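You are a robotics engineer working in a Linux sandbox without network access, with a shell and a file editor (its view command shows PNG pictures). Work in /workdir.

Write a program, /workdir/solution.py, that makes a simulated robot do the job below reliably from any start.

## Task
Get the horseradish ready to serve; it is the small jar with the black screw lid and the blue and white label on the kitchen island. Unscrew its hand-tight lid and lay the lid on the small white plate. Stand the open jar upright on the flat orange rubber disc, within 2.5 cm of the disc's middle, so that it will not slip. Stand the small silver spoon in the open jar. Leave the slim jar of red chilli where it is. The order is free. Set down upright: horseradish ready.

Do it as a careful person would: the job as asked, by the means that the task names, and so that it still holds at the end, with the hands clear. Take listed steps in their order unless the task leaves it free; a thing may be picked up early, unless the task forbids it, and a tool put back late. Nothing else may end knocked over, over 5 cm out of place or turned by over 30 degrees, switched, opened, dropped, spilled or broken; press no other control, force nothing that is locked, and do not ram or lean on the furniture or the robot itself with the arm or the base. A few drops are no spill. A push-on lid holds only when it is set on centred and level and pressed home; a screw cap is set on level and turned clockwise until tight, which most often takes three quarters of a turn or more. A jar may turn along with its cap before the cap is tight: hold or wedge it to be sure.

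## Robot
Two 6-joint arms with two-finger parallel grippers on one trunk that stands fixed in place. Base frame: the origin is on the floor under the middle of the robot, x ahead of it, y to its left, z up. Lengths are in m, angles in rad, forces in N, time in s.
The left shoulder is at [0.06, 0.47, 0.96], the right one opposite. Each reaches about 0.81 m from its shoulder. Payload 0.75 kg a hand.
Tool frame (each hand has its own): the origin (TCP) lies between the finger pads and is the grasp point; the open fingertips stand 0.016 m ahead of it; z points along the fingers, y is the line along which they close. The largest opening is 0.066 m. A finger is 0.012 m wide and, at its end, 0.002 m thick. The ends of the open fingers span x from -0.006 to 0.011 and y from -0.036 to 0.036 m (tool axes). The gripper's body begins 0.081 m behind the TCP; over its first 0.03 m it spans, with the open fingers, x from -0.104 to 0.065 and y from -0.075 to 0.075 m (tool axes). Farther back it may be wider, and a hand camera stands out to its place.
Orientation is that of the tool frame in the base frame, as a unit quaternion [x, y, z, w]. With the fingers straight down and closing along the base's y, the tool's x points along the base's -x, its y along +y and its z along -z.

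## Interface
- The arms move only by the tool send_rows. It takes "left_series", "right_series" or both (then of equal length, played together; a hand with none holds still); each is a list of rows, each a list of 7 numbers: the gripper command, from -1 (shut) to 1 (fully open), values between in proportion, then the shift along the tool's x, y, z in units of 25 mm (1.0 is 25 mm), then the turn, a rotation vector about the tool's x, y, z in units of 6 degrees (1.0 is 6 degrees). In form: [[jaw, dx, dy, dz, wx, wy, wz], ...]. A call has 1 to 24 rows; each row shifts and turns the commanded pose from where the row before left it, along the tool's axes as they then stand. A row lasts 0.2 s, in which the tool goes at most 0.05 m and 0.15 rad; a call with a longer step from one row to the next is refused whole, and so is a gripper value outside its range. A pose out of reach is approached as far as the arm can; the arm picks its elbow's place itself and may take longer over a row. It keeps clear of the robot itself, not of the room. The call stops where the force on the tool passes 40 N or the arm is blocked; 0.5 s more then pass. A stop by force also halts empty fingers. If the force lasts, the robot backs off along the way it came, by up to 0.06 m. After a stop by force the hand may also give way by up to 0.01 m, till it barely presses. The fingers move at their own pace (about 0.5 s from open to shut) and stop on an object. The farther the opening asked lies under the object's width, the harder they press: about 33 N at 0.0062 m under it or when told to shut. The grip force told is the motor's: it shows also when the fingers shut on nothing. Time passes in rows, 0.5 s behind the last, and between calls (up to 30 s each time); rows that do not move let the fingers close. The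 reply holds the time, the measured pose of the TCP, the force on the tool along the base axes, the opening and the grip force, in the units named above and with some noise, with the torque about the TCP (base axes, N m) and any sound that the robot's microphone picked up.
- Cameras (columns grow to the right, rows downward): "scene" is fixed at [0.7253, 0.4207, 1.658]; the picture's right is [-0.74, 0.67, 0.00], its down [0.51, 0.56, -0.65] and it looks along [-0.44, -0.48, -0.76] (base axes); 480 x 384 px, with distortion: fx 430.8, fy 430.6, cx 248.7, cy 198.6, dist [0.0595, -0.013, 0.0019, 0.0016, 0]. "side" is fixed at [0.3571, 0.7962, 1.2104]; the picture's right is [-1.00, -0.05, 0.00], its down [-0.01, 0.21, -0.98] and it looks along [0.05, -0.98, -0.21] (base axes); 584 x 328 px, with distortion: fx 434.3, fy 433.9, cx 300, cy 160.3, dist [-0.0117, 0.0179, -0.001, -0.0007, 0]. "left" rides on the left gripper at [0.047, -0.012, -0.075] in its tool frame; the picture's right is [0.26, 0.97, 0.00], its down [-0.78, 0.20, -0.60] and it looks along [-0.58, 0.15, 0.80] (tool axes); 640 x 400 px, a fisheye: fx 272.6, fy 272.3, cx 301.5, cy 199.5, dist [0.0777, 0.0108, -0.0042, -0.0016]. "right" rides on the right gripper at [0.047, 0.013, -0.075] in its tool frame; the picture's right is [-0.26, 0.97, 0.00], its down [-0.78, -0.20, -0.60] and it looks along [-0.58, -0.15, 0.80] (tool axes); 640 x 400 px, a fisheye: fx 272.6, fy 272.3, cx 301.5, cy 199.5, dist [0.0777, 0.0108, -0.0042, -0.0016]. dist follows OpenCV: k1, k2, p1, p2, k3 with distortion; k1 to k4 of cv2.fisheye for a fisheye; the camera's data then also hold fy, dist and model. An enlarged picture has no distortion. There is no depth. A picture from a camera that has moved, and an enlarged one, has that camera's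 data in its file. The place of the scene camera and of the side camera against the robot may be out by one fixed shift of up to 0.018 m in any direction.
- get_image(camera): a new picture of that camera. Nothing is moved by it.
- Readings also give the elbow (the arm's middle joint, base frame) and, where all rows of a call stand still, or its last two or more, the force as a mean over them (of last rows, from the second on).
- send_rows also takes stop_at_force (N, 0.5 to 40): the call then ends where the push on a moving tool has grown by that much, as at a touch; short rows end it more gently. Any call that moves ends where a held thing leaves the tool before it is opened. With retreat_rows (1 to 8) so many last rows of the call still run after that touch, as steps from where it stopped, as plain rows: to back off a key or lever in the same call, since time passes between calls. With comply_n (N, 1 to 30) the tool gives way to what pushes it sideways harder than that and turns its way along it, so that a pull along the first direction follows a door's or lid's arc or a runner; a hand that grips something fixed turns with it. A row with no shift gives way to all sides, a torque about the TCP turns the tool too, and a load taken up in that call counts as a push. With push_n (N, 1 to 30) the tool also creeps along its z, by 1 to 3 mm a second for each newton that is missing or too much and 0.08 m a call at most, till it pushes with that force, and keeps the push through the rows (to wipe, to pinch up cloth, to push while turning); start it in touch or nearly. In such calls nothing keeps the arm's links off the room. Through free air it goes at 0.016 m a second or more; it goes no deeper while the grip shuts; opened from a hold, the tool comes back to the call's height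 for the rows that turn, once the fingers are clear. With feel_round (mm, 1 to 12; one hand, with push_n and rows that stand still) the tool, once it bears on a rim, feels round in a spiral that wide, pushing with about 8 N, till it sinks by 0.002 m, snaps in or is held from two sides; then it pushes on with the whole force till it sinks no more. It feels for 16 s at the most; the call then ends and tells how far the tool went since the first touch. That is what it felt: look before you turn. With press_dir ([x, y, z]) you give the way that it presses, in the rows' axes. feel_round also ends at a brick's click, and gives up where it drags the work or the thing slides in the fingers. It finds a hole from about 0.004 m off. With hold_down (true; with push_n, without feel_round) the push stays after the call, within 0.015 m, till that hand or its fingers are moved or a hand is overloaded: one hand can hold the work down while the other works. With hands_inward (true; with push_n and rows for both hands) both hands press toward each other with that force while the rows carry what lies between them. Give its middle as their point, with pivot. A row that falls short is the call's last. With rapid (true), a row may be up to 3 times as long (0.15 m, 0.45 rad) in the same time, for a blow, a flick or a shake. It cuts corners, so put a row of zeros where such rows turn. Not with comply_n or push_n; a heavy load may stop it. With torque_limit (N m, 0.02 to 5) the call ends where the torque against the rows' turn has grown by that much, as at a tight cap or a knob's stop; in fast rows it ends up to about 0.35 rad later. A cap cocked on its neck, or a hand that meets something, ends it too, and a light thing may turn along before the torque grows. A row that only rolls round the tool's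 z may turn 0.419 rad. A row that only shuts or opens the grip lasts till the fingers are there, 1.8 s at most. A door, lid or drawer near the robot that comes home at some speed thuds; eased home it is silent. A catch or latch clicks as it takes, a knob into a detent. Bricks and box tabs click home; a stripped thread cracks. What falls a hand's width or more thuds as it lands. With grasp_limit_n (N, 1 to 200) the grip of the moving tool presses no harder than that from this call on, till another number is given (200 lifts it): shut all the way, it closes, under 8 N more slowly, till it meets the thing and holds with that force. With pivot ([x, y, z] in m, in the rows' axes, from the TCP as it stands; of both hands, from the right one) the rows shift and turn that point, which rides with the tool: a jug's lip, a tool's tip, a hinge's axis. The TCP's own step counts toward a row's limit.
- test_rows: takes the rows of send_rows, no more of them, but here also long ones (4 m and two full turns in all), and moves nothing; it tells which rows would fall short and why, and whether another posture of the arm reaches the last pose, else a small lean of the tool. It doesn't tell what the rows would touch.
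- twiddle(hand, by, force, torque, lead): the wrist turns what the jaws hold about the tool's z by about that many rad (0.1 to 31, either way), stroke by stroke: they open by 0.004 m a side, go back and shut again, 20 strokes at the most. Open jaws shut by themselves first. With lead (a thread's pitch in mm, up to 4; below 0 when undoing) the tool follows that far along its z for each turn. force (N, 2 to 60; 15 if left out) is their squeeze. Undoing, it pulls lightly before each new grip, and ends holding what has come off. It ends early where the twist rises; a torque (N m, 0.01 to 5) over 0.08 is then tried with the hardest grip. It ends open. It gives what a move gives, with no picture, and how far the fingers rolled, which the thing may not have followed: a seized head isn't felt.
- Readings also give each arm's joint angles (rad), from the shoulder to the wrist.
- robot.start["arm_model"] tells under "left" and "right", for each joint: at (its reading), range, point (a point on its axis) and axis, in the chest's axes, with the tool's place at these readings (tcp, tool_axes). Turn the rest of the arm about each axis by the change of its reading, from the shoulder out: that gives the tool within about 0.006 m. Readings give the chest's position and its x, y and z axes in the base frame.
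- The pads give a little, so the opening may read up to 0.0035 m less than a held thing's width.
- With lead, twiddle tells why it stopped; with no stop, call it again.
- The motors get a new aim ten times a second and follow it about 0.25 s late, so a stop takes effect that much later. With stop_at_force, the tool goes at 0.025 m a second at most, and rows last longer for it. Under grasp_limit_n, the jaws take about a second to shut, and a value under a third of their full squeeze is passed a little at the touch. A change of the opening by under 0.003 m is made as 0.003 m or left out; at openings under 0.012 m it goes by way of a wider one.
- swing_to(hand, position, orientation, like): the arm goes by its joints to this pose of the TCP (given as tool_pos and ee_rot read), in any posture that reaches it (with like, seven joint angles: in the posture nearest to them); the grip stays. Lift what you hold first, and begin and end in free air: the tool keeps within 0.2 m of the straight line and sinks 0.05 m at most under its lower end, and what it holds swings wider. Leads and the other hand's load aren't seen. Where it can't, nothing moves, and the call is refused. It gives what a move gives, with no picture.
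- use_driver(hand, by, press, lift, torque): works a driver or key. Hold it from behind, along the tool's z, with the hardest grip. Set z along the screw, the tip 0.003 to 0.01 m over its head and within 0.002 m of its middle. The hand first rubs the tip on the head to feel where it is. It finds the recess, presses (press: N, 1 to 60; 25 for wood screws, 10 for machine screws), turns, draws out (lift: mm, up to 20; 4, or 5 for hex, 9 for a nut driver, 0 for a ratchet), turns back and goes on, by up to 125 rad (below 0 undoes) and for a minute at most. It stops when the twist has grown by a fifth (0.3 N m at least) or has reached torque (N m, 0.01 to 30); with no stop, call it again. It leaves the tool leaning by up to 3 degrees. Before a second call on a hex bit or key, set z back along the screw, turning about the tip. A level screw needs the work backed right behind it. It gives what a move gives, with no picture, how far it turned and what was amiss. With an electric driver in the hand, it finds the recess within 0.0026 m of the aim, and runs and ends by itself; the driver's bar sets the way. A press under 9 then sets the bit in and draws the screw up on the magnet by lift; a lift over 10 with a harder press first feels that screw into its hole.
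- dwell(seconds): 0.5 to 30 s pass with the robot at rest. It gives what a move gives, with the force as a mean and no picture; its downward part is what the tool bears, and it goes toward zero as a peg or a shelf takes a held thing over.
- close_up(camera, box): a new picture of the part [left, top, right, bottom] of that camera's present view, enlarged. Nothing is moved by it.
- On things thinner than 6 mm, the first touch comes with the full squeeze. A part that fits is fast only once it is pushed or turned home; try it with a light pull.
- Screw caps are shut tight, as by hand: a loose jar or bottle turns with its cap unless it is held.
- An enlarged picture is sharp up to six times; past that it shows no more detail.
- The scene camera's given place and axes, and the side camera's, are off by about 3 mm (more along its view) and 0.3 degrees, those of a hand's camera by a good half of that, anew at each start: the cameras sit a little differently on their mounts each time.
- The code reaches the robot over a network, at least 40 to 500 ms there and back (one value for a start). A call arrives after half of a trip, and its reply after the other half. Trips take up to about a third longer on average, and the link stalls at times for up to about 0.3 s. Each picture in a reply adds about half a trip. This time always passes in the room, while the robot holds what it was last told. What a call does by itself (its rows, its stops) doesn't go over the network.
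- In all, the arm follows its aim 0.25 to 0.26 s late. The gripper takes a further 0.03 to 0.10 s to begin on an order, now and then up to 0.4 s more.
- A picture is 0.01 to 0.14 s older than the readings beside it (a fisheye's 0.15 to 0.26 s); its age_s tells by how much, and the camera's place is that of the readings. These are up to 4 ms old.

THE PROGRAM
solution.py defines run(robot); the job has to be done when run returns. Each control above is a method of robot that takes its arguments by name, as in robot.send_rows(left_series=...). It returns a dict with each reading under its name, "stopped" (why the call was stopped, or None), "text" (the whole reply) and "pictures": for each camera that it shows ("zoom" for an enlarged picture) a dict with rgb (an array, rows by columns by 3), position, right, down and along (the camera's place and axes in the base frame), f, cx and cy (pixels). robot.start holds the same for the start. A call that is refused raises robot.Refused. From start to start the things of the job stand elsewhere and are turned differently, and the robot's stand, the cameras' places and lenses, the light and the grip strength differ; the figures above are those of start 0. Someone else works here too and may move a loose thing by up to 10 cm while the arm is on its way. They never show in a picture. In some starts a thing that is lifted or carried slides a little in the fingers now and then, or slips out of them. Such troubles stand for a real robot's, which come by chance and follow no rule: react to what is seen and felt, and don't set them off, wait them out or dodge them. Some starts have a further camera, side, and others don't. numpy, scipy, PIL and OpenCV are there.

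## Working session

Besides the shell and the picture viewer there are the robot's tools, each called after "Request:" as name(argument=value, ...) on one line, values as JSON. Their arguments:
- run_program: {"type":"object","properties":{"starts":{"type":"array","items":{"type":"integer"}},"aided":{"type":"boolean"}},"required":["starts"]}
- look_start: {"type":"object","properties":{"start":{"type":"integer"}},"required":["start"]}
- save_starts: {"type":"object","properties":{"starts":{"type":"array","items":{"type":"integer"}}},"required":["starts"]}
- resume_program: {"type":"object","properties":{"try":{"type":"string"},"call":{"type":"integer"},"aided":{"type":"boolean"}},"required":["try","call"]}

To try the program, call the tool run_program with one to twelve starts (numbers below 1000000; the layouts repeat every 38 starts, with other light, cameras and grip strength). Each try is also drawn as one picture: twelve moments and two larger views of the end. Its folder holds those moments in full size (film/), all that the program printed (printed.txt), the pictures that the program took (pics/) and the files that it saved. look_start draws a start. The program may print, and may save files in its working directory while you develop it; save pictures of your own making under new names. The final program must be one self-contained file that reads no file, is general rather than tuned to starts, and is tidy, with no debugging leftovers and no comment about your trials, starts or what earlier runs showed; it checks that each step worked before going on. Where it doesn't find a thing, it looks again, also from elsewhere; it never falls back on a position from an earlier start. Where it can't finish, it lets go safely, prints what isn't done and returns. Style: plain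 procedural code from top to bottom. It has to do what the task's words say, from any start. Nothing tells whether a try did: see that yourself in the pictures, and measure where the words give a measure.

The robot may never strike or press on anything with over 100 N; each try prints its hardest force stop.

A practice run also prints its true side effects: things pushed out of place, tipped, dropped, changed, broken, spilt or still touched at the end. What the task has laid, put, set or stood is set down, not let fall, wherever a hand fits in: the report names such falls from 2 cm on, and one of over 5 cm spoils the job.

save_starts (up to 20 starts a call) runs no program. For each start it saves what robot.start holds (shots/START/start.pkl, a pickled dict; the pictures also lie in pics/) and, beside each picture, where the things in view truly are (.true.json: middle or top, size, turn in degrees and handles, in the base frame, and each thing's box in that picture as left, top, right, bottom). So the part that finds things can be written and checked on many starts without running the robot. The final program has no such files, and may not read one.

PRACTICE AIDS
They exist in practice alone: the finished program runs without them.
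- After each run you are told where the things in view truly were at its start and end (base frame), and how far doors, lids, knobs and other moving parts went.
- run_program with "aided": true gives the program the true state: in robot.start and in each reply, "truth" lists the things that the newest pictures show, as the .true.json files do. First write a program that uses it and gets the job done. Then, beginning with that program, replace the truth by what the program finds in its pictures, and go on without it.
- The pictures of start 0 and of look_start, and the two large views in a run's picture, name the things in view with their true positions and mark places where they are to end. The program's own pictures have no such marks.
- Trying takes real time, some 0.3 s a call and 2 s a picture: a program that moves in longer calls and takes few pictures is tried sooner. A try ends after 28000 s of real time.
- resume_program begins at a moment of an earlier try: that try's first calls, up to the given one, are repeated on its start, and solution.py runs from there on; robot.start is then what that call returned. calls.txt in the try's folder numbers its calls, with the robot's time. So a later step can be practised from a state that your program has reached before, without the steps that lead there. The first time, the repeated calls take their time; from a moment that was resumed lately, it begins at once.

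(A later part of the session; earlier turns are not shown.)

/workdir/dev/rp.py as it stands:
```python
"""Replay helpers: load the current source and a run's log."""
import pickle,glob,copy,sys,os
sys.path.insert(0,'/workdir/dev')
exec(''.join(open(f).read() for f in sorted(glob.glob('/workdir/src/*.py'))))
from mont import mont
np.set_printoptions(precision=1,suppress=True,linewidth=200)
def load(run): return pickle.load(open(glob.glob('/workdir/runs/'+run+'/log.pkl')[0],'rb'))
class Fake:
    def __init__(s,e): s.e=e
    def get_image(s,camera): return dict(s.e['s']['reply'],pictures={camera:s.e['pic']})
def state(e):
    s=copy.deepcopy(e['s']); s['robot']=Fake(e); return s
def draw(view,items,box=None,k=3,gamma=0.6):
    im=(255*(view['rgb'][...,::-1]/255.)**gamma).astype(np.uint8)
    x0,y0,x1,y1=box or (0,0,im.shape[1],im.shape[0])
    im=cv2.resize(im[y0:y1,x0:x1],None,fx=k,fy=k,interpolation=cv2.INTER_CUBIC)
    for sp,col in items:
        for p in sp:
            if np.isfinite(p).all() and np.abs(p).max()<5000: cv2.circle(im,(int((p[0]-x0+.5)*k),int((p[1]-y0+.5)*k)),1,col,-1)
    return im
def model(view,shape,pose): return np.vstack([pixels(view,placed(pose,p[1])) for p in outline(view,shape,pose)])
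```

```bash
cd /workdir && cat src/e_task.py
```

```text
# ---------------------------------------------------------------- finding things

def viewpoint(s, hand, index):
    x, y, z, heading, pitch = VIEWPOINTS[index]
    side = s["arm"][hand]["side"]
    return frame([x, side * y, z], pointing(side * heading * DEG, pitch * DEG))


def other(hand):
    return HANDS[hand == "left"]


def park(s, hand, index=0):
    goal = viewpoint(s, hand, index)
    if np.abs(difference(where(s, hand), goal) / loosely(0.03, 10)).max() > 1:
        travel(s, hand, goal)


def find(s, hand, name):
    """Look for a thing from one viewpoint after another: first near where it was, then everywhere."""
    for _ in range(1 + known(s, name)):
        for index in range(len(VIEWPOINTS)):
            for eye in (hand, other(hand)):
                park(s, eye, index)
                if name in look(s, eye, name):
                    return
        if name in look(s, "scene", name):
            return
        if known(s, name):
            forget(s, name)


def survey(s):
    """Move the hands out of the way and see where everything is."""
    shown = set()
    for camera, names in (("scene", ("plate", "disc", "spoon")), ("right", ("plate", "jar", "chilli")),
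                          ("left", ("disc", "spoon", "chilli"))):
        if camera in HANDS:
            park(s, camera)
        shown |= look(s, camera, *[name for name in names if not known(s, name)])
    for hand, name in (("right", "jar"), ("right", "plate"), ("left", "disc"), ("right", "lid"), ("left", "spoon")):
        if name not in shown and not (name == "lid" and capped(s)):
            find(s, hand, name)
    for hand in HANDS:
        park(s, hand)


def stays(s, name, *cameras, within=0.02):
    """Whether one of these cameras shows a thing near where it was thought to be."""
    expected = spot(s, name)
    return any(name in look(s, camera, name) for camera in cameras) and np.linalg.norm(spot(s, name) - expected) < within


def close_in(s, hand, name, grasp, offsets):
    """Near a thing in stages, looking at each; grasp gives the hand's pose for the thing's. False if it has gone."""
    travel(s, hand, shifted(grasp(where(s, name)), offsets[0]))
    for offset in offsets[1:]:
        if not stays(s, name, hand):
            return False
        if not settle(s, hand, shifted(grasp(where(s, name)), offset), 0.001 + 0.05 * np.linalg.norm(offset)):
            return False
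    return True


# ---------------------------------------------------------------- holding things

def holds(s, hand, name):
    low, high = GRIP_WIDTH[name]
    return low < opening(s, hand) < high


def shut_on(s, hand, name):
    set_jaws(s, hand, 0)
    if holds(s, hand, name):
        take(s, hand, name)
        s["taken at"][hand] = where(s, hand)
    return holds(s, hand, name)


def still_holds(s, hand, name):
    """Whether a carried thing is still in the hand; a look tells how far it has slid there."""
    if holds(s, hand, name):
        doubt(s, name, [0.003, 0.0005, 0.003, 0.5 * DEG, 4 * DEG, 0.5 * DEG])
        look(s, hand)
        return True
    if name == "jar":
        leave(s, name, TABLE)
        doubt(s, name, resting(name, 0.015))
    else:
        forget(s, name)
    set_jaws(s, hand, FULL_OPENING)
    back_off(s, hand)
    return False


def upright_at(grip, axes, foot, heading):
    """The hand's pose, along a heading and with axes near the given ones, that has a held round thing upright on foot."""
    axes = leaning(axes @ grip[:3, 2]) @ axes
    axes = turn(UP * (heading + np.pi / 2 - heading_of(axes[:, 1]))) @ axes
    return frame(foot - axes @ grip[:3, 3], axes)


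def plan_set_down(s, hand, pose, grip, support):
    """The merit and the pose of the best way for a hand, now at a pose, to stand what it grips on a support."""
    now = heading_of(pose[:3, 1]) - np.pi / 2
    options = []
    for heading in now + np.arange(-90, 91, 5) * DEG:
        for short in (0.0, 0.006, 0.012):
            goal = upright_at(grip, pose[:3, :3], spot(s, support) + UP * TOP[support] - short * level(heading), heading)
            worth = merit(s, hand, [goal, backed_off(goal)], support, "jar" if support == "disc" else "lid")
            options.append((worth - 0.05 * abs(heading - now) - 40 * short, worth, goal))
    return max(options, key=lambda option: option[0])[1:]


def press_down(s, hand, pushes=3):
    """Lower a hand till it lags behind its aim, as it does once it or its load stands on something."""
    for _ in range(pushes):
        goal = shifted(where(s, hand), -UP * 0.012)
        if not move(s, hand, goal, step=0.004, touching=True) or spot(s, hand)[2] - goal[2, 3] > 0.005:
            break


def set_down(s, hand, name, support, rise):
    """Carry a round thing to a rise over a support, make sure of both, and stand it on the support's middle."""
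    def plan():
        return plan_set_down(s, hand, where(s, hand), s["pose"][name], support)

    for _ in range(4):
        worth, goal = plan()
        if worth < 0:
            return
        expected = spot(s, support)
        travel(s, hand, shifted(goal, UP * rise), margin=0.012, step=0.015)
        if not still_holds(s, hand, name):
            return
        any(support in look(s, camera, support) for camera in ("right", "scene", "left"))
        if np.linalg.norm(spot(s, support) - expected) < 0.01:
            break
    settle(s, hand, shifted(plan()[1], UP * 0.006), 0.002)
    press_down(s, hand)
    if holds(s, hand, name) or still_holds(s, hand, name):
        let_go(s, hand, name, spot(s, support)[2] + TOP[support])
        back_off(s, hand)
        look(s, hand)


def let_go(s, hand, name, floor):
    move(s, hand, where(s, hand), touching=True)
    set_jaws(s, hand, GRIP_WIDTH[name][1] + 0.008)
    leave(s, name, floor)


def backed_off(pose):
    return shifted(pose, UP * 0.02 - 0.07 * pose[:3, 2])


def back_off(s, hand):
    """Draw the open fingers back along themselves and a little up."""
    pose = where(s, hand)
    for _ in range(3):
        if move(s, hand, shifted(pose, -0.03 * pose[:3, 2]), backed_off(pose)):
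            break
    set_jaws(s, hand, FULL_OPENING)


def free_hands(s):
    """Put down whatever is still held: the spoon where it lay, a round thing where it is."""
    for name in GRIP_WIDTH:
        hand = s["holder"].get(name)
        if hand in HANDS:
            if name == "spoon":
                travel(s, hand, shifted(s["taken at"][hand], UP * 0.025), margin=0.02, step=0.02)
            press_down(s, hand, 20)
            let_go(s, hand, name, TABLE)
            back_off(s, hand)


def pinch(s, hand, name, grasp):
    """Pick a flat thing off what it lies on, with the fingertips down on that; False if it was missed."""
    behind = -grasp(where(s, name))[:3, 2] * [1, 1, 0]
    if close_in(s, hand, name, grasp, [UP * 0.075 + 0.08 * behind, UP * 0.025, UP * 0.005]):
        set_jaws(s, hand, GRIP_WIDTH[name][1] + 0.014)
        press_down(s, hand)
        move(s, hand, shifted(where(s, hand), -UP * 0.002), touching=True)
        look(s, hand)
        if shut_on(s, hand, name):
            move(s, hand, shifted(where(s, hand), UP * 0.02), step=0.008)
            return still_holds(s, hand, name)
        set_jaws(s, hand, GRIP_WIDTH[name][1] + 0.014)
    back_off(s, hand)
    return False


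# ---------------------------------------------------------------- the jar and its lid

def jar_grasp(jar, heading, pitch=29 * DEG, height=0.031):
    return frame(jar[:3, 3] + UP * height, pointing(heading, pitch))


def lid_grasp(lid, heading, pitch):
    axes = pointing(heading, pitch)
    return frame(lid[:3, 3], leaning(UP, lid[:3, 2])) @ frame(UP * 0.0075 - 0.009 * axes[:, 2], axes)


def jar_approach(heading):
    return [UP * up - back * level(heading) for back, up in ((0.10, 0.055), (0.052, 0.012), (0, 0))]


def jar_merit(s, hand, grasp, heading):
    return merit(s, hand, [shifted(grasp, offset) for offset in jar_approach(heading)], "jar", "lid" if capped(s) else None,
                 "spoon" if s["holder"].get("spoon") else None)


def grip_jar(s, hand, heading, *style):
    """Shut a hand on the standing jar from the side; False if the jar was not where expected."""
    if close_in(s, hand, "jar", lambda jar: jar_grasp(jar, heading, *style), jar_approach(heading)) and shut_on(s, hand, "jar"):
        return True
    set_jaws(s, hand, FULL_OPENING)
    back_off(s, hand)
    return False


def plan_unscrewing(s, foot):
    """The merit of the best way to open a jar at foot, the left hand's heading, and the right hand's stroke and pitch."""
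    options = []
    for heading in np.arange(-135, -40, 5) * DEG:
        steady = jar_merit(s, "left", jar_grasp(frame(foot), heading), heading)
        for first, last, pitch in ((-30, 30, 65), (-36, 20, 65), (-32, 24, 57), (-36, 10, 57), (-36, 6, 50)):
            stroke = heading + np.pi + np.array([first, last]) * DEG
            poses = [lid_grasp(frame(foot + UP * (LID_SEAT + up)), end, pitch * DEG) for end in stroke for up in (0, 0.025)]
            worth = min(steady, ease(s, "right", poses) / 0.25)
            cost = 0.008 * (95 - last - pitch) + 0.1 * abs(heading + np.pi / 2)
            options.append((worth - cost, worth, heading, stroke, pitch * DEG))
    return max(options, key=lambda option: option[0])[1:]


def lid_comes_off(s):
    """Pull lightly on the gripped lid while the left hand keeps the jar down."""
    start = where(s, "right")
    gap = start[2, 3] - spot(s, "left")[2]
    for needed in (0.005, 0.014):
        move(s, "right", shifted(where(s, "right"), UP * 0.012), step=0.006, touching=True)
        if spot(s, "right")[2] - spot(s, "left")[2] - gap < needed:
            move(s, "right", start, step=0.006, touching=True)
            return False
    return True


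def reseat_jar(s, heading):
    """Let the jar stand by itself and take a fresh grip on it."""
    let_go(s, "left", "jar", TABLE)
    if "jar" in look(s, "left"):
        settle(s, "left", jar_grasp(where(s, "jar"), heading))
    if not shut_on(s, "left", "jar"):
        set_jaws(s, "left", FULL_OPENING)
        back_off(s, "left")
        return False
    press_down(s, "left")
    look(s, "left")
    return True


def unscrew(s, heading, stroke, pitch):
    """Turn the lid of the held jar stroke by stroke; tells whether it has come off in the right hand."""
    settle(s, "right", shifted(lid_grasp(where(s, "lid"), stroke[0], pitch), UP * 0.022), 0.002)
    turned = 0.0
    for _ in range(14):
        for _ in range(3):
            look(s, "right")
            goal = lid_grasp(where(s, "lid"), stroke[0], pitch)
            error = np.linalg.norm(goal[:3, 3] - spot(s, "right"))
            settle(s, "right", goal, 0.0015)
            if error < 0.008:
                break
        set_jaws(s, "right", 0)
        if holds(s, "right", "lid"):
            lid = where(s, "lid")
            grip = np.linalg.inv(lid) @ where(s, "right")
            arc = [lid @ frame(np.zeros(3), turn(UP * angle)) @ grip for angle in np.linspace(0, stroke[1] - stroke[0], 13)]
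            move(s, "right", *arc[1:], touching=True)
            turned += stroke[1] - stroke[0]
            if turned > 275 * DEG and holds(s, "right", "lid") and lid_comes_off(s):
                assume(s, "lid", np.linalg.inv(grip), loosely(0.002, 2), "right")
                return True
            set_jaws(s, "right", FULL_OPENING)
            move(s, "right", *arc[::-1], step=0.025)
        else:
            set_jaws(s, "right", FULL_OPENING)
        doubt(s, "jar", [0.002, 0.001, 0.003, DEG, 2.5 * DEG, DEG])
        doubt(s, "lid", [0.0002, 0.0002, 0.0007, 0.003, 0.003, 0])
        for hand in HANDS:
            doubt(s, hand, loosely(0.0007, 0.3))
        look(s, "left")
        slid = difference(where(s, "left"), jar_grasp(where(s, "jar"), heading))
        if np.linalg.norm(slid[:2]) > 0.006 or where(s, "jar")[2, 2] < np.cos(4 * DEG):
            if not reseat_jar(s, heading):
                break
    back_off(s, "right")
    return False


def open_jar(s):
    """Hold the jar down with the left hand and take its lid off with the right; tells whether that worked."""
    _, heading, stroke, pitch = plan_unscrewing(s, spot(s, "jar"))
    travel(s, "right", shifted(lid_grasp(where(s, "lid"), stroke[0], pitch), UP * 0.055 - 0.04 * level(stroke[0])))
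    if not stays(s, "jar", "right") or not grip_jar(s, "left", heading):
        return False
    press_down(s, "left")
    look(s, "left")
    return unscrew(s, heading, stroke, pitch) and still_holds(s, "right", "lid")


def pick_lid(s):
    """Pick up the loose lid with the hand that can best take it to the plate; gives that hand, or None."""
    def grasp(lid, heading):
        axes = pointing(heading, 75 * DEG)
        return frame(lid[:3, 3] - axes @ [0.005, 0, 0.014] + UP * 0.002, axes)

    options = []
    for hand in HANDS:
        for heading in np.arange(-120, 121, 15) * DEG:
            pose = grasp(where(s, "lid"), heading)
            onward = plan_set_down(s, hand, pose, np.linalg.inv(pose) @ where(s, "lid"), "plate")[0]
            tips = height_over(s, hand, placed(pose, both_sides(FINGERTIPS)), 0.012, "lid")
            worth = min(merit(s, hand, [pose], "lid"), onward, 1 + tips / 0.02)
            options.append((worth - 0.1 * abs(heading + s["arm"][hand]["side"] * 50 * DEG), hand, heading))
    _, hand, heading = max(options)
    return hand if pinch(s, hand, "lid", lambda lid: grasp(lid, heading)) else None


def lid_to_plate(s):
    hand = ("right" if open_jar(s) else None) if capped(s) else pick_lid(s)
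    if hand:
        set_down(s, hand, "lid", "plate", 0.04)


def fetch_jar(s):
    """Grip the jar with the hand, and from the side, that can best stand it on the disc."""
    options = []
    for hand in HANDS:
        side = s["arm"][hand]["side"]
        for heading in side * np.arange(-120, 31, 15) * DEG:
            for pitch, height in ((29 * DEG, 0.031), (19 * DEG, 0.044)):
                pose = jar_grasp(where(s, "jar"), heading, pitch, height)
                worth = jar_merit(s, hand, pose, heading)
                if worth > 0:
                    worth = min(worth, plan_set_down(s, hand, pose, np.linalg.inv(pose) @ where(s, "jar"), "disc")[0])
                options.append((worth + 0.5 * pitch - 0.1 * abs(heading + side * 60 * DEG), hand, heading, pitch, height))
    return grip_jar(s, *max(options)[1:])


def jar_to_disc(s):
    if carrier(s, "jar") or fetch_jar(s):
        hand = carrier(s, "jar")
        park(s, other(hand))
        look(s, other(hand), "disc")
        set_down(s, hand, "jar", "disc", 0.022)


# ---------------------------------------------------------------- the spoon

def spoon_grasp(spoon, pitch):
    """The fingertips on the table either side of the handle's end, leaning toward the bowl."""
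    axes = pointing(heading_of(spoon[:3, 0]), pitch)
    return frame(placed(spoon, [-0.048, 0, 0]) - axes @ [0.005, 0, 0.014] + UP * 0.003 * np.cos(pitch), axes)


def spoon_in_jar_pose(s, grip, heading, lean, height):
    """The hand's pose that has the spoon lean along a heading, its tip at a height on the way into the jar."""
    axes = pointing(heading, np.pi / 2 - lean)
    spoon = frame(np.zeros(3), np.column_stack([axes[:, 2], -axes[:, 1], axes[:, 0]]))
    tip = spot(s, "jar") + UP * height + level(heading) * 0.007 * max(0, 1 - height / 0.086)
    return shifted(spoon, tip - placed(spoon, SPOON[0])) @ np.linalg.inv(grip)


def plan_spoon_way(s, hand, grip):
    """The merit, heading and lean of the best way for a hand to put a spoon that is held so into the jar."""
    options = []
    for heading in np.arange(-110, 31, 5) * DEG:
        for lean in np.array([0, 5, 10, 15]) * DEG:
            way = s["arm"][hand]["side"] * heading
            poses = [spoon_in_jar_pose(s, grip, way, lean, height) for height in (0.006, 0.05, 0.1)]
            worth = merit(s, hand, poses, "jar")
            options.append((worth - 0.5 * lean - 0.05 * abs(heading + 60 * DEG), worth, way, lean))
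    return max(options)[1:]


def plan_spoon_grasp(s):
    """The merit, hand and pitch of the best grasp on the spoon, and the heading along which it then enters the jar."""
    options = []
    for hand in HANDS:
        for pitch in np.arange(48, 77, 7) * DEG:
            grasp = spoon_grasp(where(s, "spoon"), pitch)
            worth = merit(s, hand, [grasp, shifted(grasp, UP * 0.03)], "spoon")
            onward, heading, _ = plan_spoon_way(s, hand, np.linalg.inv(grasp) @ where(s, "spoon"))
            options.append((min(worth, onward) + 0.4 * pitch, min(worth, onward), hand, pitch, heading))
    return max(options)[1:]


def watch_jar(s, hand, heading):
    """Bring the other hand's camera to the jar, aside of this hand's heading; tells whether it shows the jar."""
    eye, side = other(hand), s["arm"][hand]["side"]
    poses = []
    for distance, pitch in ((0.15, 55), (0.19, 45), (0.23, 38)):
        for angle in heading + side * np.array([130, 120, 145]) * DEG:
            poses.append(frame(spot(s, "jar") + UP * 0.17 - distance * level(angle), pointing(angle, pitch * DEG)))
    for pose in sorted(poses, key=lambda pose: -min(ease(s, eye, [pose]), 0.12))[:3]:
        if ease(s, eye, [pose]) > 0:
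            travel(s, eye, pose)
        if "jar" in look(s, eye, "jar"):
            return True
    return False


def spoon_and_jar_show(s, hand):
    """Look at the carried spoon and the jar, allowing for ever more slide; tells whether both were seen."""
    shown = set()
    for _ in range(3):
        if not still_holds(s, hand, "spoon"):
            return False
        shown |= look(s, other(hand), "jar") | look(s, "scene")
        if shown >= {"spoon", "jar"}:
            return True
        doubt(s, "spoon", [0.004, 0, 0.004, 0, 8 * DEG, 0])
    return False


def spoon_to_jar(s):
    """Pinch the end of the spoon's handle, line its tip up over the jar's mouth, and lower it to the bottom."""
    def pose_at(height):
        return spoon_in_jar_pose(s, s["pose"]["spoon"], heading, lean, height)

    worth, hand, pitch, heading = plan_spoon_grasp(s)
    if worth < -0.1 or not watch_jar(s, hand, heading):
        return
    if not pinch(s, hand, "spoon", lambda spoon: spoon_grasp(spoon, pitch)):
        return
    for _ in range(4):
        expected = spot(s, "jar")
        _, heading, lean = plan_spoon_way(s, hand, s["pose"]["spoon"])
        travel(s, hand, shifted(pose_at(0.105), -0.04 * level(heading)), margin=0.025, step=0.02)
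        if not spoon_and_jar_show(s, hand):
            return
        if np.linalg.norm(spot(s, "jar") - expected) < 0.02:
            break
        watch_jar(s, hand, heading)
    for _ in range(4):
        settle(s, hand, pose_at(0.098), 0.002)
        if not spoon_and_jar_show(s, hand):
            return
        if np.linalg.norm(pose_at(0.098)[:3, 3] - spot(s, hand)) < 0.004:
            break
    move(s, hand, *[pose_at(height) for height in (0.092, 0.07, 0.05, 0.03, 0.005)], step=0.006, touching=True)
    set_jaws(s, hand, 0.03)
    assume(s, "spoon", frame(UP * 0.13), loosely(0.001, 1), "jar")
    back_off(s, hand)


# ---------------------------------------------------------------- the job

def new_state(robot):
    s = {"robot": robot, "pose": {}, "holder": {}, "taken at": {}, "cov": np.eye(6 * len(BODIES)) * 1e-6,
         "jaw": {hand: 1.0 for hand in HANDS}, "arm": {hand: arm_of(robot.start, hand) for hand in HANDS}}
    note(s, robot.start)
    s["aim"], s["posture"] = {hand: reading(s, hand) for hand in HANDS}, s["joints"]
    for hand in HANDS:
        assume(s, hand, np.eye(4), loosely(0.003, 0.4))
        assume(s, hand + " joints", np.zeros(6), np.array([2, 2, 2, 4, 3, 4]) * DEG)
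        # The joints' errors turn the tool far more than they shift it.
        slope = slope_of(s, lambda poses: where(s, hand, poses))[:3]
        s["cov"] = np.linalg.inv(np.linalg.inv(s["cov"]) + slope.T @ slope / 0.007 ** 2)
    assume(s, "scene", np.eye(4), loosely(0.008, 0.3))
    assume(s, "outline", np.eye(4), loosely(0.0006, 0.4))
    assume(s, "lid", frame(UP * LID_SEAT), loosely(0.0003, 0.2), "jar")
    return s


def in_place(s, name):
    """Whether the lid, the jar or the spoon is where it is to end."""
    support = GOAL[name]
    if not (known(s, name) and known(s, support)) or carrier(s, name):
        return False
    if name == "spoon":
        return s["holder"][name] == support
    apart = np.linalg.norm((spot(s, name) - spot(s, support))[:2])
    return apart < 0.02 if name == "jar" else apart < 0.04 and not capped(s)


def can_start(s, name):
    return known(s, name) and known(s, GOAL[name]) and (name == "lid" or not capped(s))


def run(robot):
    s = new_state(robot)
    steps = {"lid": lid_to_plate, "jar": jar_to_disc, "spoon": spoon_to_jar}
    tries = dict.fromkeys(steps, 0)
    try:
        while True:
            survey(s)
            waiting = [name for name in steps if can_start(s, name) and not in_place(s, name) and tries[name] < 5]
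            if not waiting:
                break
            tries[waiting[0]] += 1
            steps[waiting[0]](s)
            if carrier(s, "jar") and waiting[0] == "lid" and in_place(s, "lid") and can_start(s, "jar"):
                if plan_set_down(s, "left", where(s, "left"), s["pose"]["jar"], "disc")[0] > 0.8:
                    jar_to_disc(s)
            free_hands(s)
    except robot.Refused as refusal:
        print("The robot refused a call:", refusal)
        free_hands(s)
    for name in steps:
        if not in_place(s, name):
            print(f"Not done: the {name} is not {'in' if name == 'spoon' else 'on'} the {GOAL[name]}.")
```

```bash
cd /workdir/dev && cat build.sh hook.py p4.py p2.py mock.py
```

```text
#!/bin/bash
# usage: build.sh [final|quiet|verbose] [run folder, call number of a step to resume at]
cd /workdir
cat src/*.py > dev/clean.py
if [ "$1" = final ]; then cp dev/clean.py solution.py
else { cat dev/clean.py; echo; [ "$1" = verbose ] && echo "VERBOSE = True" || echo "VERBOSE = False"
if [ -n "$2" ]; then python3 -c "
import pickle,zlib,base64
e=[e for e in pickle.load(open('runs/$2/log.pkl','rb')) if 'step' in e and e['call']==$3][0]
print('RESUME = (%r, %d)'%(base64.b64encode(zlib.compress(pickle.dumps(e['s']))).decode(),$3))"; else echo "RESUME = None"; fi
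cat dev/hook.py; } > solution.py; fi
python3 -m py_compile solution.py && rm -rf __pycache__


# ======== development hook ========
import pickle as _pk, copy as _cp, time as _tm, traceback as _tb
np.set_printoptions(precision=1, suppress=True, linewidth=200)
_LOG = []; _MOVES = []; _TXT = open('log.txt', 'w'); _SUM = []
def _say(*a, main=False):
    t = ' '.join(str(x) for x in a); _TXT.write(t + '\n'); _TXT.flush()
    if main: _SUM.append(t)
_f = lambda v: '[' + ' '.join('%.1f' % x for x in v) + ']'
_TRUE = {'horseradish jar': ('jar', 0.043), 'lid': ('lid', 0.0065), 'rubber jar ring': ('disc', 0.0015), 'coffee spoon': ('spoon', 0.003), 'small plate': ('plate', 0.011), 'herb jar': ('chilli', 0.042)}
def _wrap():
    g = globals(); o = dict(g)
    cur = {'n': 0, 'true': {}}
    def things(r):
        t = r.get('truth')
        if isinstance(t, dict): t = t.get('things', sum([v for v in t.values() if isinstance(v, list)], []))
        return [x for x in t or [] if x['name'] in _TRUE]
    class Spy:
        def __init__(self, robot): self._r = robot; self.start = robot.start; self.Refused = robot.Refused
        def __getattr__(self, name):
            f = getattr(self._r, name)
            def call(**kw):
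                r = f(**kw); cur['n'] += 1; cur['last'] = r
                if r.get('stopped'): _say('   >> #%d STOP' % cur['n'], r['stopped'][11:75], main=True)
                for line in r['text'].split('\n'):
                    k = line.split(':')[0]
                    if name == 'send_rows' and line.strip() and not k.startswith(('stops so far', 'stopped in')) and not k.endswith(('_pos', '_rot', 'force', 'torque', 'opening', 'angles', 'elbow', 'axes', 'position', 'truth', 'time_s', 'z of')):
                        _say('   >> #%d' % cur['n'], line[:160], main=True)
                for t in things(r):
                    n = _TRUE[t['name']][0]; c = np.array(t['centre']); old = cur['true'].get(n); cur['true'][n] = c
                    if old is not None and np.linalg.norm(c - old) > 0.008 and 's' in cur and not carrier(cur['s'], n):
                        _say('   ** #%d' % cur['n'], n, 'MOVED', _f(old * 1000), _f(c * 1000), 'yaw', t['yaw'], 'tilt', t.get('tilt'), main=True)
                return r
            return call
    def believable(shape, fit, *a):
        ok = o['believable'](shape, fit, *a)
        if 'fits' in cur: cur['fits'].append((shape, ok, fit))
        return ok
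    def handle_contrast(*a):
        cur['handle'] = o['handle_contrast'](*a); return cur['handle']
    def look(s, camera, *wanted):
        cur['s'] = s
        snap = _cp.deepcopy({k: v for k, v in s.items() if k not in ('robot', 'reply')})
        cur['fits'] = []; cur.pop('handle', None); before = where(s, camera) if camera in HANDS else None
        out = o['look'](s, camera, *wanted)
        snap['reply'] = {k: v for k, v in s['reply'].items() if k != 'pictures'}; snap['joints'] = s['joints']
        _LOG.append(dict(s=snap, camera=camera, wanted=wanted, pic=list(cur['last']['pictures'].values())[0], fits=cur['fits'], after=_cp.deepcopy(s['pose']), cov=s['cov'].copy(), holder=dict(s['holder']), truth=things(cur['last']), call=cur['n']))
        last = {n: (ok, f) for n, ok, f in cur['fits']}
        txt = ' '.join('%s%s%s' % (n.replace('open ', 'o')[:5], '+' if ok else '-', '/'.join('%.0f' % (100 * q) for q in f['shares']) if f else '') for n, (ok, f) in last.items())
        if 'handle' in cur: txt += ' handle %.2f' % cur['handle']
        err = ''
        for t in things(cur['last']):
            n, h = _TRUE[t['name']]
            if known(s, n) and s['holder'][n] != 'jar':
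                e = (placed(where(s, n), [0, 0, h]) - t['centre']) * 1000
                if carrier(s, n) or n == 'jar' or np.abs(e).max() > 9: err += ' %s%s t%s' % (n, _f(e), t.get('tilt'))
        inn = 'inn' + _f(difference(before, where(s, camera)) / loosely(.001, 1)) if camera in HANDS else ''
        _say('L%d #%d t%.0f %s %s| %s | %s%s' % (len(_LOG) - 1, cur['n'], s['reply']['time_s'], camera[0], '' if out >= set(wanted) else 'MISSED %s ' % (set(wanted) - out), txt, inn, ' ERR' + err if err else ''))
        return out
    def send(s, hand, aims, **kw):
        cur['aims'] = aims
        ok = o['send'](s, hand, aims, **kw)
        _MOVES.append(dict(state=dict(s['joints']), aim={h: inverse(s['arm'][h], s['aim'][h], s['joints'][h]) for h in HANDS}, t=s['reply']['time_s'], call=cur['n'], hand=hand))
        r = s['reply']
        _say('      #%d' % cur['n'], hand, len(aims), 'at', _f(spot(s, hand) * 1000), 'op %.1f' % (1000 * r[hand + '_opening']), 'other', _f(spot(s, other(hand)) * 1000), 'op %.1f' % (1000 * r[other(hand) + '_opening']))
        return ok
    def move(s, hand, *goals, **kw):
        m = dict(hand=hand, touching=kw.get('touching', False), load=[n for n in BULK if s['holder'].get(n) == hand], before=s['joints'][hand], lead=s['arm'][hand]['lead'].copy(), step=kw.get('step', .015), t0=s['reply']['time_s'])
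        ok = o['move'](s, hand, *goals, **kw)
        m.update(ok=ok, after=s['joints'][hand], call=cur['n'], t=s['reply']['time_s'], force=s['reply'][hand + '_force'], z=spot(s, hand)[2],
                 goal=inverse(s['arm'][hand], goals[-1] @ np.linalg.inv(s['pose'][hand]), true_joints(s, hand)) - s['pose'][hand + ' joints'],
                 aims=np.array([inverse(s['arm'][hand], a, s['joints'][hand]) for a in cur['aims']]))
        _MOVES.append(m)
        return ok
    def settle(s, hand, goal, *a, **kw):
        n = cur['n']; ok = o['settle'](s, hand, goal, *a, **kw)
        now = where(s, hand)
        _say('      settle', hand, ok, 'calls', cur['n'] - n, 'err', _f((now[:3, 3] - goal[:3, 3]) * 1000), _f(turn_between(goal, now) / DEG))
        return ok
    def traced(name):
        def call(s, *a, **kw):
            _say('== %s' % name, *[x for x in a if isinstance(x, str)], '#%d' % cur['n'], main=name != 'survey')
            if name == 'survey': _LOG.append(dict(step=name, call=cur['n'], s=_cp.deepcopy({k: v for k, v in s.items() if k not in ('robot', 'reply')})))
            return o[name](s, *a, **kw)
        return call
    def shown(name):
        def call(s, *a, **kw):
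            r = o[name](s, *a, **kw)
            _say('   %s ->' % name, r if not isinstance(r, tuple) else '%.2f ' % r[0] + ' '.join(x if isinstance(x, str) else str(np.round(np.array(x) / DEG)) for x in r[1:] if np.size(x) < 4), main=r is False or r is np.False_)
            return r
        return call
    def run(robot):
        t0 = _tm.time()
        try:
            spy = Spy(robot)
            if RESUME:
                import base64, zlib
                s = _pk.loads(zlib.decompress(base64.b64decode(RESUME[0]))); s['robot'] = spy; note(s, robot.start); cur['n'] = RESUME[1]
                g['new_state'] = lambda robot: s
            o['run'](spy)
        except Exception:
            _say(_tb.format_exc()); _SUM.append(_tb.format_exc()[-250:])
        finally:
            _say('calls', cur['n'], 'real %.0f s' % (_tm.time() - t0), 'cpu %.0f' % _tm.process_time(), main=True)
            print('; '.join(' '.join(t.split()) for t in _SUM)[-600:])
            _pk.dump(_LOG, open('log.pkl', 'wb')); _pk.dump(_MOVES, open('moves.pkl', 'wb'))
    for name in ('survey', 'find', 'lid_to_plate', 'jar_to_disc', 'spoon_to_jar', 'reseat_jar', 'fetch_jar', 'pick_lid', 'move_jar', 'turn_spoon'):
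        if name in o: g[name] = traced(name)
    for name in ('plan_unscrewing', 'plan_spoon_grasp', 'lid_comes_off', 'shut_on', 'close_in', 'still_holds', 'watch_jar', 'spoon_and_jar_show'):
        if name in o: g[name] = shown(name)
    g.update(move=move, look=look, send=send, settle=settle, run=run, believable=believable, handle_contrast=handle_contrast)
_wrap()
from p2 import *
import time
rng=np.random.default_rng(1); C=[]
for k in range(38):
    s=world(k); assume(s,'lid',frame(spot(s,'plate')+UP*.005),resting('lid',.002)); assume(s,'jar',frame(spot(s,'disc')+UP*.003),resting('jar',.002))
    t=time.time(); w,hand,pitch,h=plan_spoon_grasp(s); t=time.time()-t
    poses=[(d,round(a/DEG),round(ease(s,'right',[frame(spot(s,"jar")+UP*.17-d*level(h+a),pointing(h+a,p*DEG))]),2)) for d,p in((.15,55),(.19,45),(.23,38)) for a in np.array([130,120,145])*DEG]
    best=sorted(poses,key=lambda x:-min(x[2],.12))[0]
    if w<.95 or best[:2]!=(.15,130): print(k,'%.2f'%w,hand,round(pitch/DEG),round(h/DEG),'watch',best[0],best[1],best[2],'%.1fs'%t,end=' | ')
    P=where(s,'spoon')
    for _ in range(2):
        d=level(rng.uniform(0,7))*rng.uniform(.05,.1); s['pose']['spoon']=shifted(P,d); C.append((plan_spoon_grasp(s)[0],k,spot(s,'spoon')[:2].round(2)))
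print(); print([(round(float(c[0]),2),c[1],list(map(float,c[2]))) for c in C if c[0]<.3],len(C))
from rp import *
from p1 import truth
import types
def world(k):
    st=pickle.load(open('/workdir/shots/%d/start.pkl'%k,'rb')); s=new_state(types.SimpleNamespace(start=st)); T=truth(k)
    J=np.array(T['jar'])
    for n,p in(('jar',J),('plate',J+[.07,-.14,0]),('disc',T['disc']),('chilli',J+[.28,.2,0])): assume(s,n,frame([p[0],p[1],.9]),resting(n,.002))
    assume(s,'spoon',frame([J[0]+.05,J[1]+.29,.9],turn(-UP*np.pi/2)),resting('spoon',.002))
    return s
if __name__=='__main__':
  for k in range(38):
    s=world(k); w,h,stroke,pitch=plan_unscrewing(s,spot(s,'jar')); pose=jar_grasp(where(s,'jar'),h)
    assume(s,'lid',frame(spot(s,'plate')+UP*.005),resting('lid',.002))
    m,g=plan_set_down(s,'left',pose,np.linalg.inv(pose)@where(s,'jar'),'disc')
    off=np.linalg.norm((g@np.linalg.inv(pose)@where(s,'jar'))[:2,3]-spot(s,'disc')[:2])
    best=(-9,)
    for heading in np.arange(-30,121,15)*DEG:
        for pitch,height in ((29*DEG,.031),(19*DEG,.044)):
            p=jar_grasp(where(s,'jar'),heading,pitch,height); best=max(best,(round(min(jar_merit(s,'right',p,heading),plan_set_down(s,'right',p,np.linalg.inv(p)@where(s,'jar'),'disc')[0]),2),round(pitch/DEG),round(heading/DEG)))
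    if m<.99 or off>.001 or w<.9: print(k,'open %.2f left %.2f off %.0f'%(w,m,off*1000),'right',best)
"""Kinematic dry run of the task logic: no pictures, things are where the world says."""
from rp import *
import rp,types,traceback
from p2 import world
def dry(k,tweak=None,verbose=False):
    W=world(k); st=pickle.load(open('/workdir/shots/%d/start.pkl'%k,'rb'))
    true={n:where(W,n) for n in BULK}
    if tweak: tweak(true)
    held={}; pose={h:reading(W,h) for h in HANDS}; q=dict(W['joints']); op={h:.066 for h in HANDS}; log=[]; cap=[True,0.]
    def now(n):
        if n=='lid' and cap[0]: return now('jar')@frame(UP*LID_SEAT)
        return pose[held[n][0]]@held[n][1] if n in held else true[n]
    def reply(): return dict({h+k:v for h in HANDS for k,v in(('_tool_pos',pose[h][:3,3]),('_ee_rot',Rotation.from_matrix(pose[h][:3,:3]).as_quat()),('_joint angles',np.insert(q[h],2,0)),('_opening',op[h]))},stopped=None,text='')
    def move(s,hand,*goals,step=.015,touching=False):
        for g in goals:
            d=difference(pose[hand],g); n=int(max(np.linalg.norm(d[:3])/.01,np.linalg.norm(d[3:])/.1))+1; p0=pose[hand]
            for i in range(1,n+1):
                p=nudged(p0,d*i/n); pts=np.vstack([placed(p,both_sides(FINGERTIPS)[[0,1,4,5]])]+[placed(p@held[m][1],[[0,0,0]]) for m in held if held[m][0]==hand and m!='spoon'])
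                floor=TABLE+(.005 if held.get('lid',[0])[0]==hand else 0)
                if touching and pts[:,2].min()<floor-.001 and d[2]<0: break
                if touching and hand=='right' and cap[0] and op[hand]<.06 and d[2]>.008:
                    if cap[1]<4.7: break
                    held['lid']=(hand,np.linalg.inv(pose[hand])@now('lid')); cap[0]=False
                if touching and hand=='right' and cap[0] and op[hand]<.06: cap[1]+=d[5]/n
                j=inverse(s['arm'][hand],p,q[hand]); r=room(s['arm'][hand],j)
                if r<-.05 or np.abs(j-q[hand]).max()>.8: log.append('%s room %.2f jump %.1f'%(hand,r,np.abs(j-q[hand]).max()))
                c=height_over(s,hand,placed(p,both_sides(GRIPPER)),0.0,'spoon')
                if c<0: log.append('%s hits %.0f'%(hand,c*1000))
                q[hand]=j; pose[hand]=forward(s['arm'][hand],j)
        note(s,reply()); return True
    def set_jaws(s,hand,width):
        op[hand]=min(width,.066)
        for n in list(held):
            if held[n][0]==hand and width>0:
                P=now(n); true[n]=P if P[2,2]<.8 else frame([*P[:2,3],max(P[2,3],TABLE)],turn(UP*heading_of(P[:3,0]))); del held[n]
        if width==0:
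            for n,off,w in(('lid',UP*.007,.049),('jar',UP*.035,.058),('spoon',[-.048,0,0],.0103)):
                if np.linalg.norm(placed(now(n),off)-pose[hand][:3,3])<.022:
                    op[hand]=w
                    if not(n=='lid' and cap[0]): held[n]=(hand,np.linalg.inv(pose[hand])@now(n))
                    break
        note(s,reply())
    def look(s,camera,*wanted):
        for n in BULK:
            if n=='lid' and capped(s) or (n=='spoon' and s['holder'].get(n)=='jar') or carrier(s,n): continue
            if known(s,n) or n in wanted: assume(s,n,now(n),resting(n,.002))
        return {n for n in BULK if known(s,n)}
    old={n:getattr(rp,n) for n in('move','set_jaws','look','lid_to_plate','jar_to_disc','spoon_to_jar','fetch_jar')}
    for n in list(old)[3:]: setattr(rp,n,lambda s,n=n:(log.append(n),old[n](s))[1])
    rp.move,rp.set_jaws,rp.look=move,set_jaws,look
    try: rp.run(types.SimpleNamespace(start=st,Refused=KeyboardInterrupt))
    except Exception: log.append(traceback.format_exc()[-400:])
    for n,f in old.items(): setattr(rp,n,f)
    out=[x for i,x in enumerate(log) if i==0 or x[:9]!=log[i-1][:9] or ' ' not in x]
    return ' '.join(out).replace('lid_to_plate','L').replace('jar_to_disc','J').replace('spoon_to_jar','S')
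if __name__=='__main__':
    for k in range(int(sys.argv[1]),38,2): print(k,dry(k),end='; ',flush=True)
```

```bash
cd /workdir && ls runs | tail -14 | tr '\n' ' '; echo; grep -n -A14 "== spoon_to_jar" runs/011_start52/log.txt | cut -c1-210 | head -16; grep -n "^L4[0-9] \|^L5[0-2] " runs/011_start52/log.txt | cut -c1-220
```

```text
010_start8 010_start9 011_start39 011_start41 011_start44 011_start46 011_start48 011_start52 011_start53 011_start57 011_start65 011_start66 011_start70 011_start74 
134:== spoon_to_jar #107
135-   plan_spoon_grasp -> 0.83 left 69.0 -30.0
136-L37 #108 t224 r | plate+83 disc+66 ojar+64/28/50 lid+88 chill+53 | inn[-0.1 0.1 0.3 -0.1 -0.0 -0.0] ERR jar[1.8 -8.4 0.6] t0
137-   watch_jar -> True
138-      #109 left 15 at [524.4 210.8 988.5] op 66.0 other [399.4 -232.2 1121.0] op 66.0
139-L38 #110 t236 l | disc+70 ojar+45/46/38 spoon+82/85 | inn[-0.3 0.3 0.2 0.1 0.1 0.3] ERR jar[1.8 -8.4 0.7] t0
140-      #111 left 8 at [521.4 184.2 937.0] op 66.0 other [399.5 -232.1 1121.4] op 66.0
141-      #112 left 5 at [522.4 184.3 940.6] op 66.0 other [399.5 -232.2 1121.5] op 66.0
142-      settle left True calls 2 err [-0.8 -0.3 -0.3] [0.8 0.3 0.2]
143-L39 #113 t242 l | disc+68 ojar+54/32/77 spoon+73/98 | inn[0.2 -0.3 -0.3 -0.0 0.1 0.0] ERR jar[1.8 -8.2 0.7] t0
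144-      #114 left 6 at [523.6 183.5 918.8] op 66.0 other [399.5 -232.2 1121.8] op 66.0
145-      #115 left 5 at [523.2 184.1 922.0] op 66.0 other [399.4 -232.2 1121.8] op 66.0
146-      settle left True calls 2 err [-0.2 -0.4 1.1] [-0.2 0.1 -0.3]
147-   close_in -> True
148-      #116 left 1 at [523.4 184.5 922.1] op 30.0 other [399.4 -232.2 1121.8] op 66.0
--
151:L40 #119 t251 l | disc+92 ojar+62/34/28 spoon+74/86 | inn[-0.4 0.0 0.2 0.1 0.0 0.0] ERR jar[1.7 -8.0 0.7] t0
155:L41 #122 t256 l |  | inn[0.0 0.0 0.0 0.0 0.0 0.0] ERR jar[1.7 -8.0 0.7] t0 spoon[2.1 -3.1 -0.2] t1
158:L42 #125 t265 l | spoon-25/45 | inn[0.0 0.0 0.0 0.0 0.0 0.0] ERR jar[1.7 -8.0 0.7] t0 spoon[0.9 -3.2 2.4] t104
160:L43 #126 t265 r | plate+90 disc+62 ojar+63/25/57 lid+83 chill+71 | inn[-0.0 0.2 0.2 -0.0 0.0 0.0] ERR jar[1.7 -7.9 0.8] t0 spoon[1.0 -3.1 2.5] t104
161:L44 #127 t265 s | plate+58 disc+62 ojar+86/47/58 lid-41 chill-33 |  ERR jar[1.7 -8.2 0.9] t0 spoon[0.8 -4.3 1.5] t104
162:L45 #128 t265 l | spoon-37/29 | inn[0.0 0.0 0.0 0.0 0.0 0.0] ERR jar[1.7 -8.2 0.9] t0 spoon[0.8 -4.3 1.5] t104
164:L46 #129 t265 r | plate+93 disc+70 ojar+57/22/64 lid+83 chill+55 | inn[-0.1 0.2 0.1 -0.0 -0.0 0.0] ERR jar[1.7 -8.1 0.9] t0 spoon[0.9 -4.2 1.5] t104
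165:L47 #130 t265 s | plate+57 disc+68 ojar+81/48/57 lid-42 chill-32 |  ERR jar[1.7 -8.3 1.0] t0 spoon[0.8 -4.4 1.5] t105
166:L48 #131 t265 l | spoon-24/49 | inn[0.0 0.0 0.0 0.0 0.0 0.0] ERR jar[1.7 -8.3 1.0] t0 spoon[0.8 -4.4 1.5] t105
168:L49 #132 t265 r | plate+85 disc+70 ojar+63/25/55 lid+82 chill+53 | inn[0.0 0.1 0.2 0.0 0.0 -0.0] ERR jar[1.7 -8.3 1.0] t0 spoon[0.8 -4.3 1.6] t105
169:L50 #133 t265 s | plate+57 disc+68 ojar+86/48/55 lid-42 chill-34 |  ERR jar[1.7 -8.4 1.0] t0 spoon[0.8 -4.4 0.6] t105
180:L52 #143 t300 s | plate+65 disc+57 ojar+84/47/57 lid-43 spoon-69/23 chill-32 |  ERR jar[1.7 -8.5 1.0] t0
```

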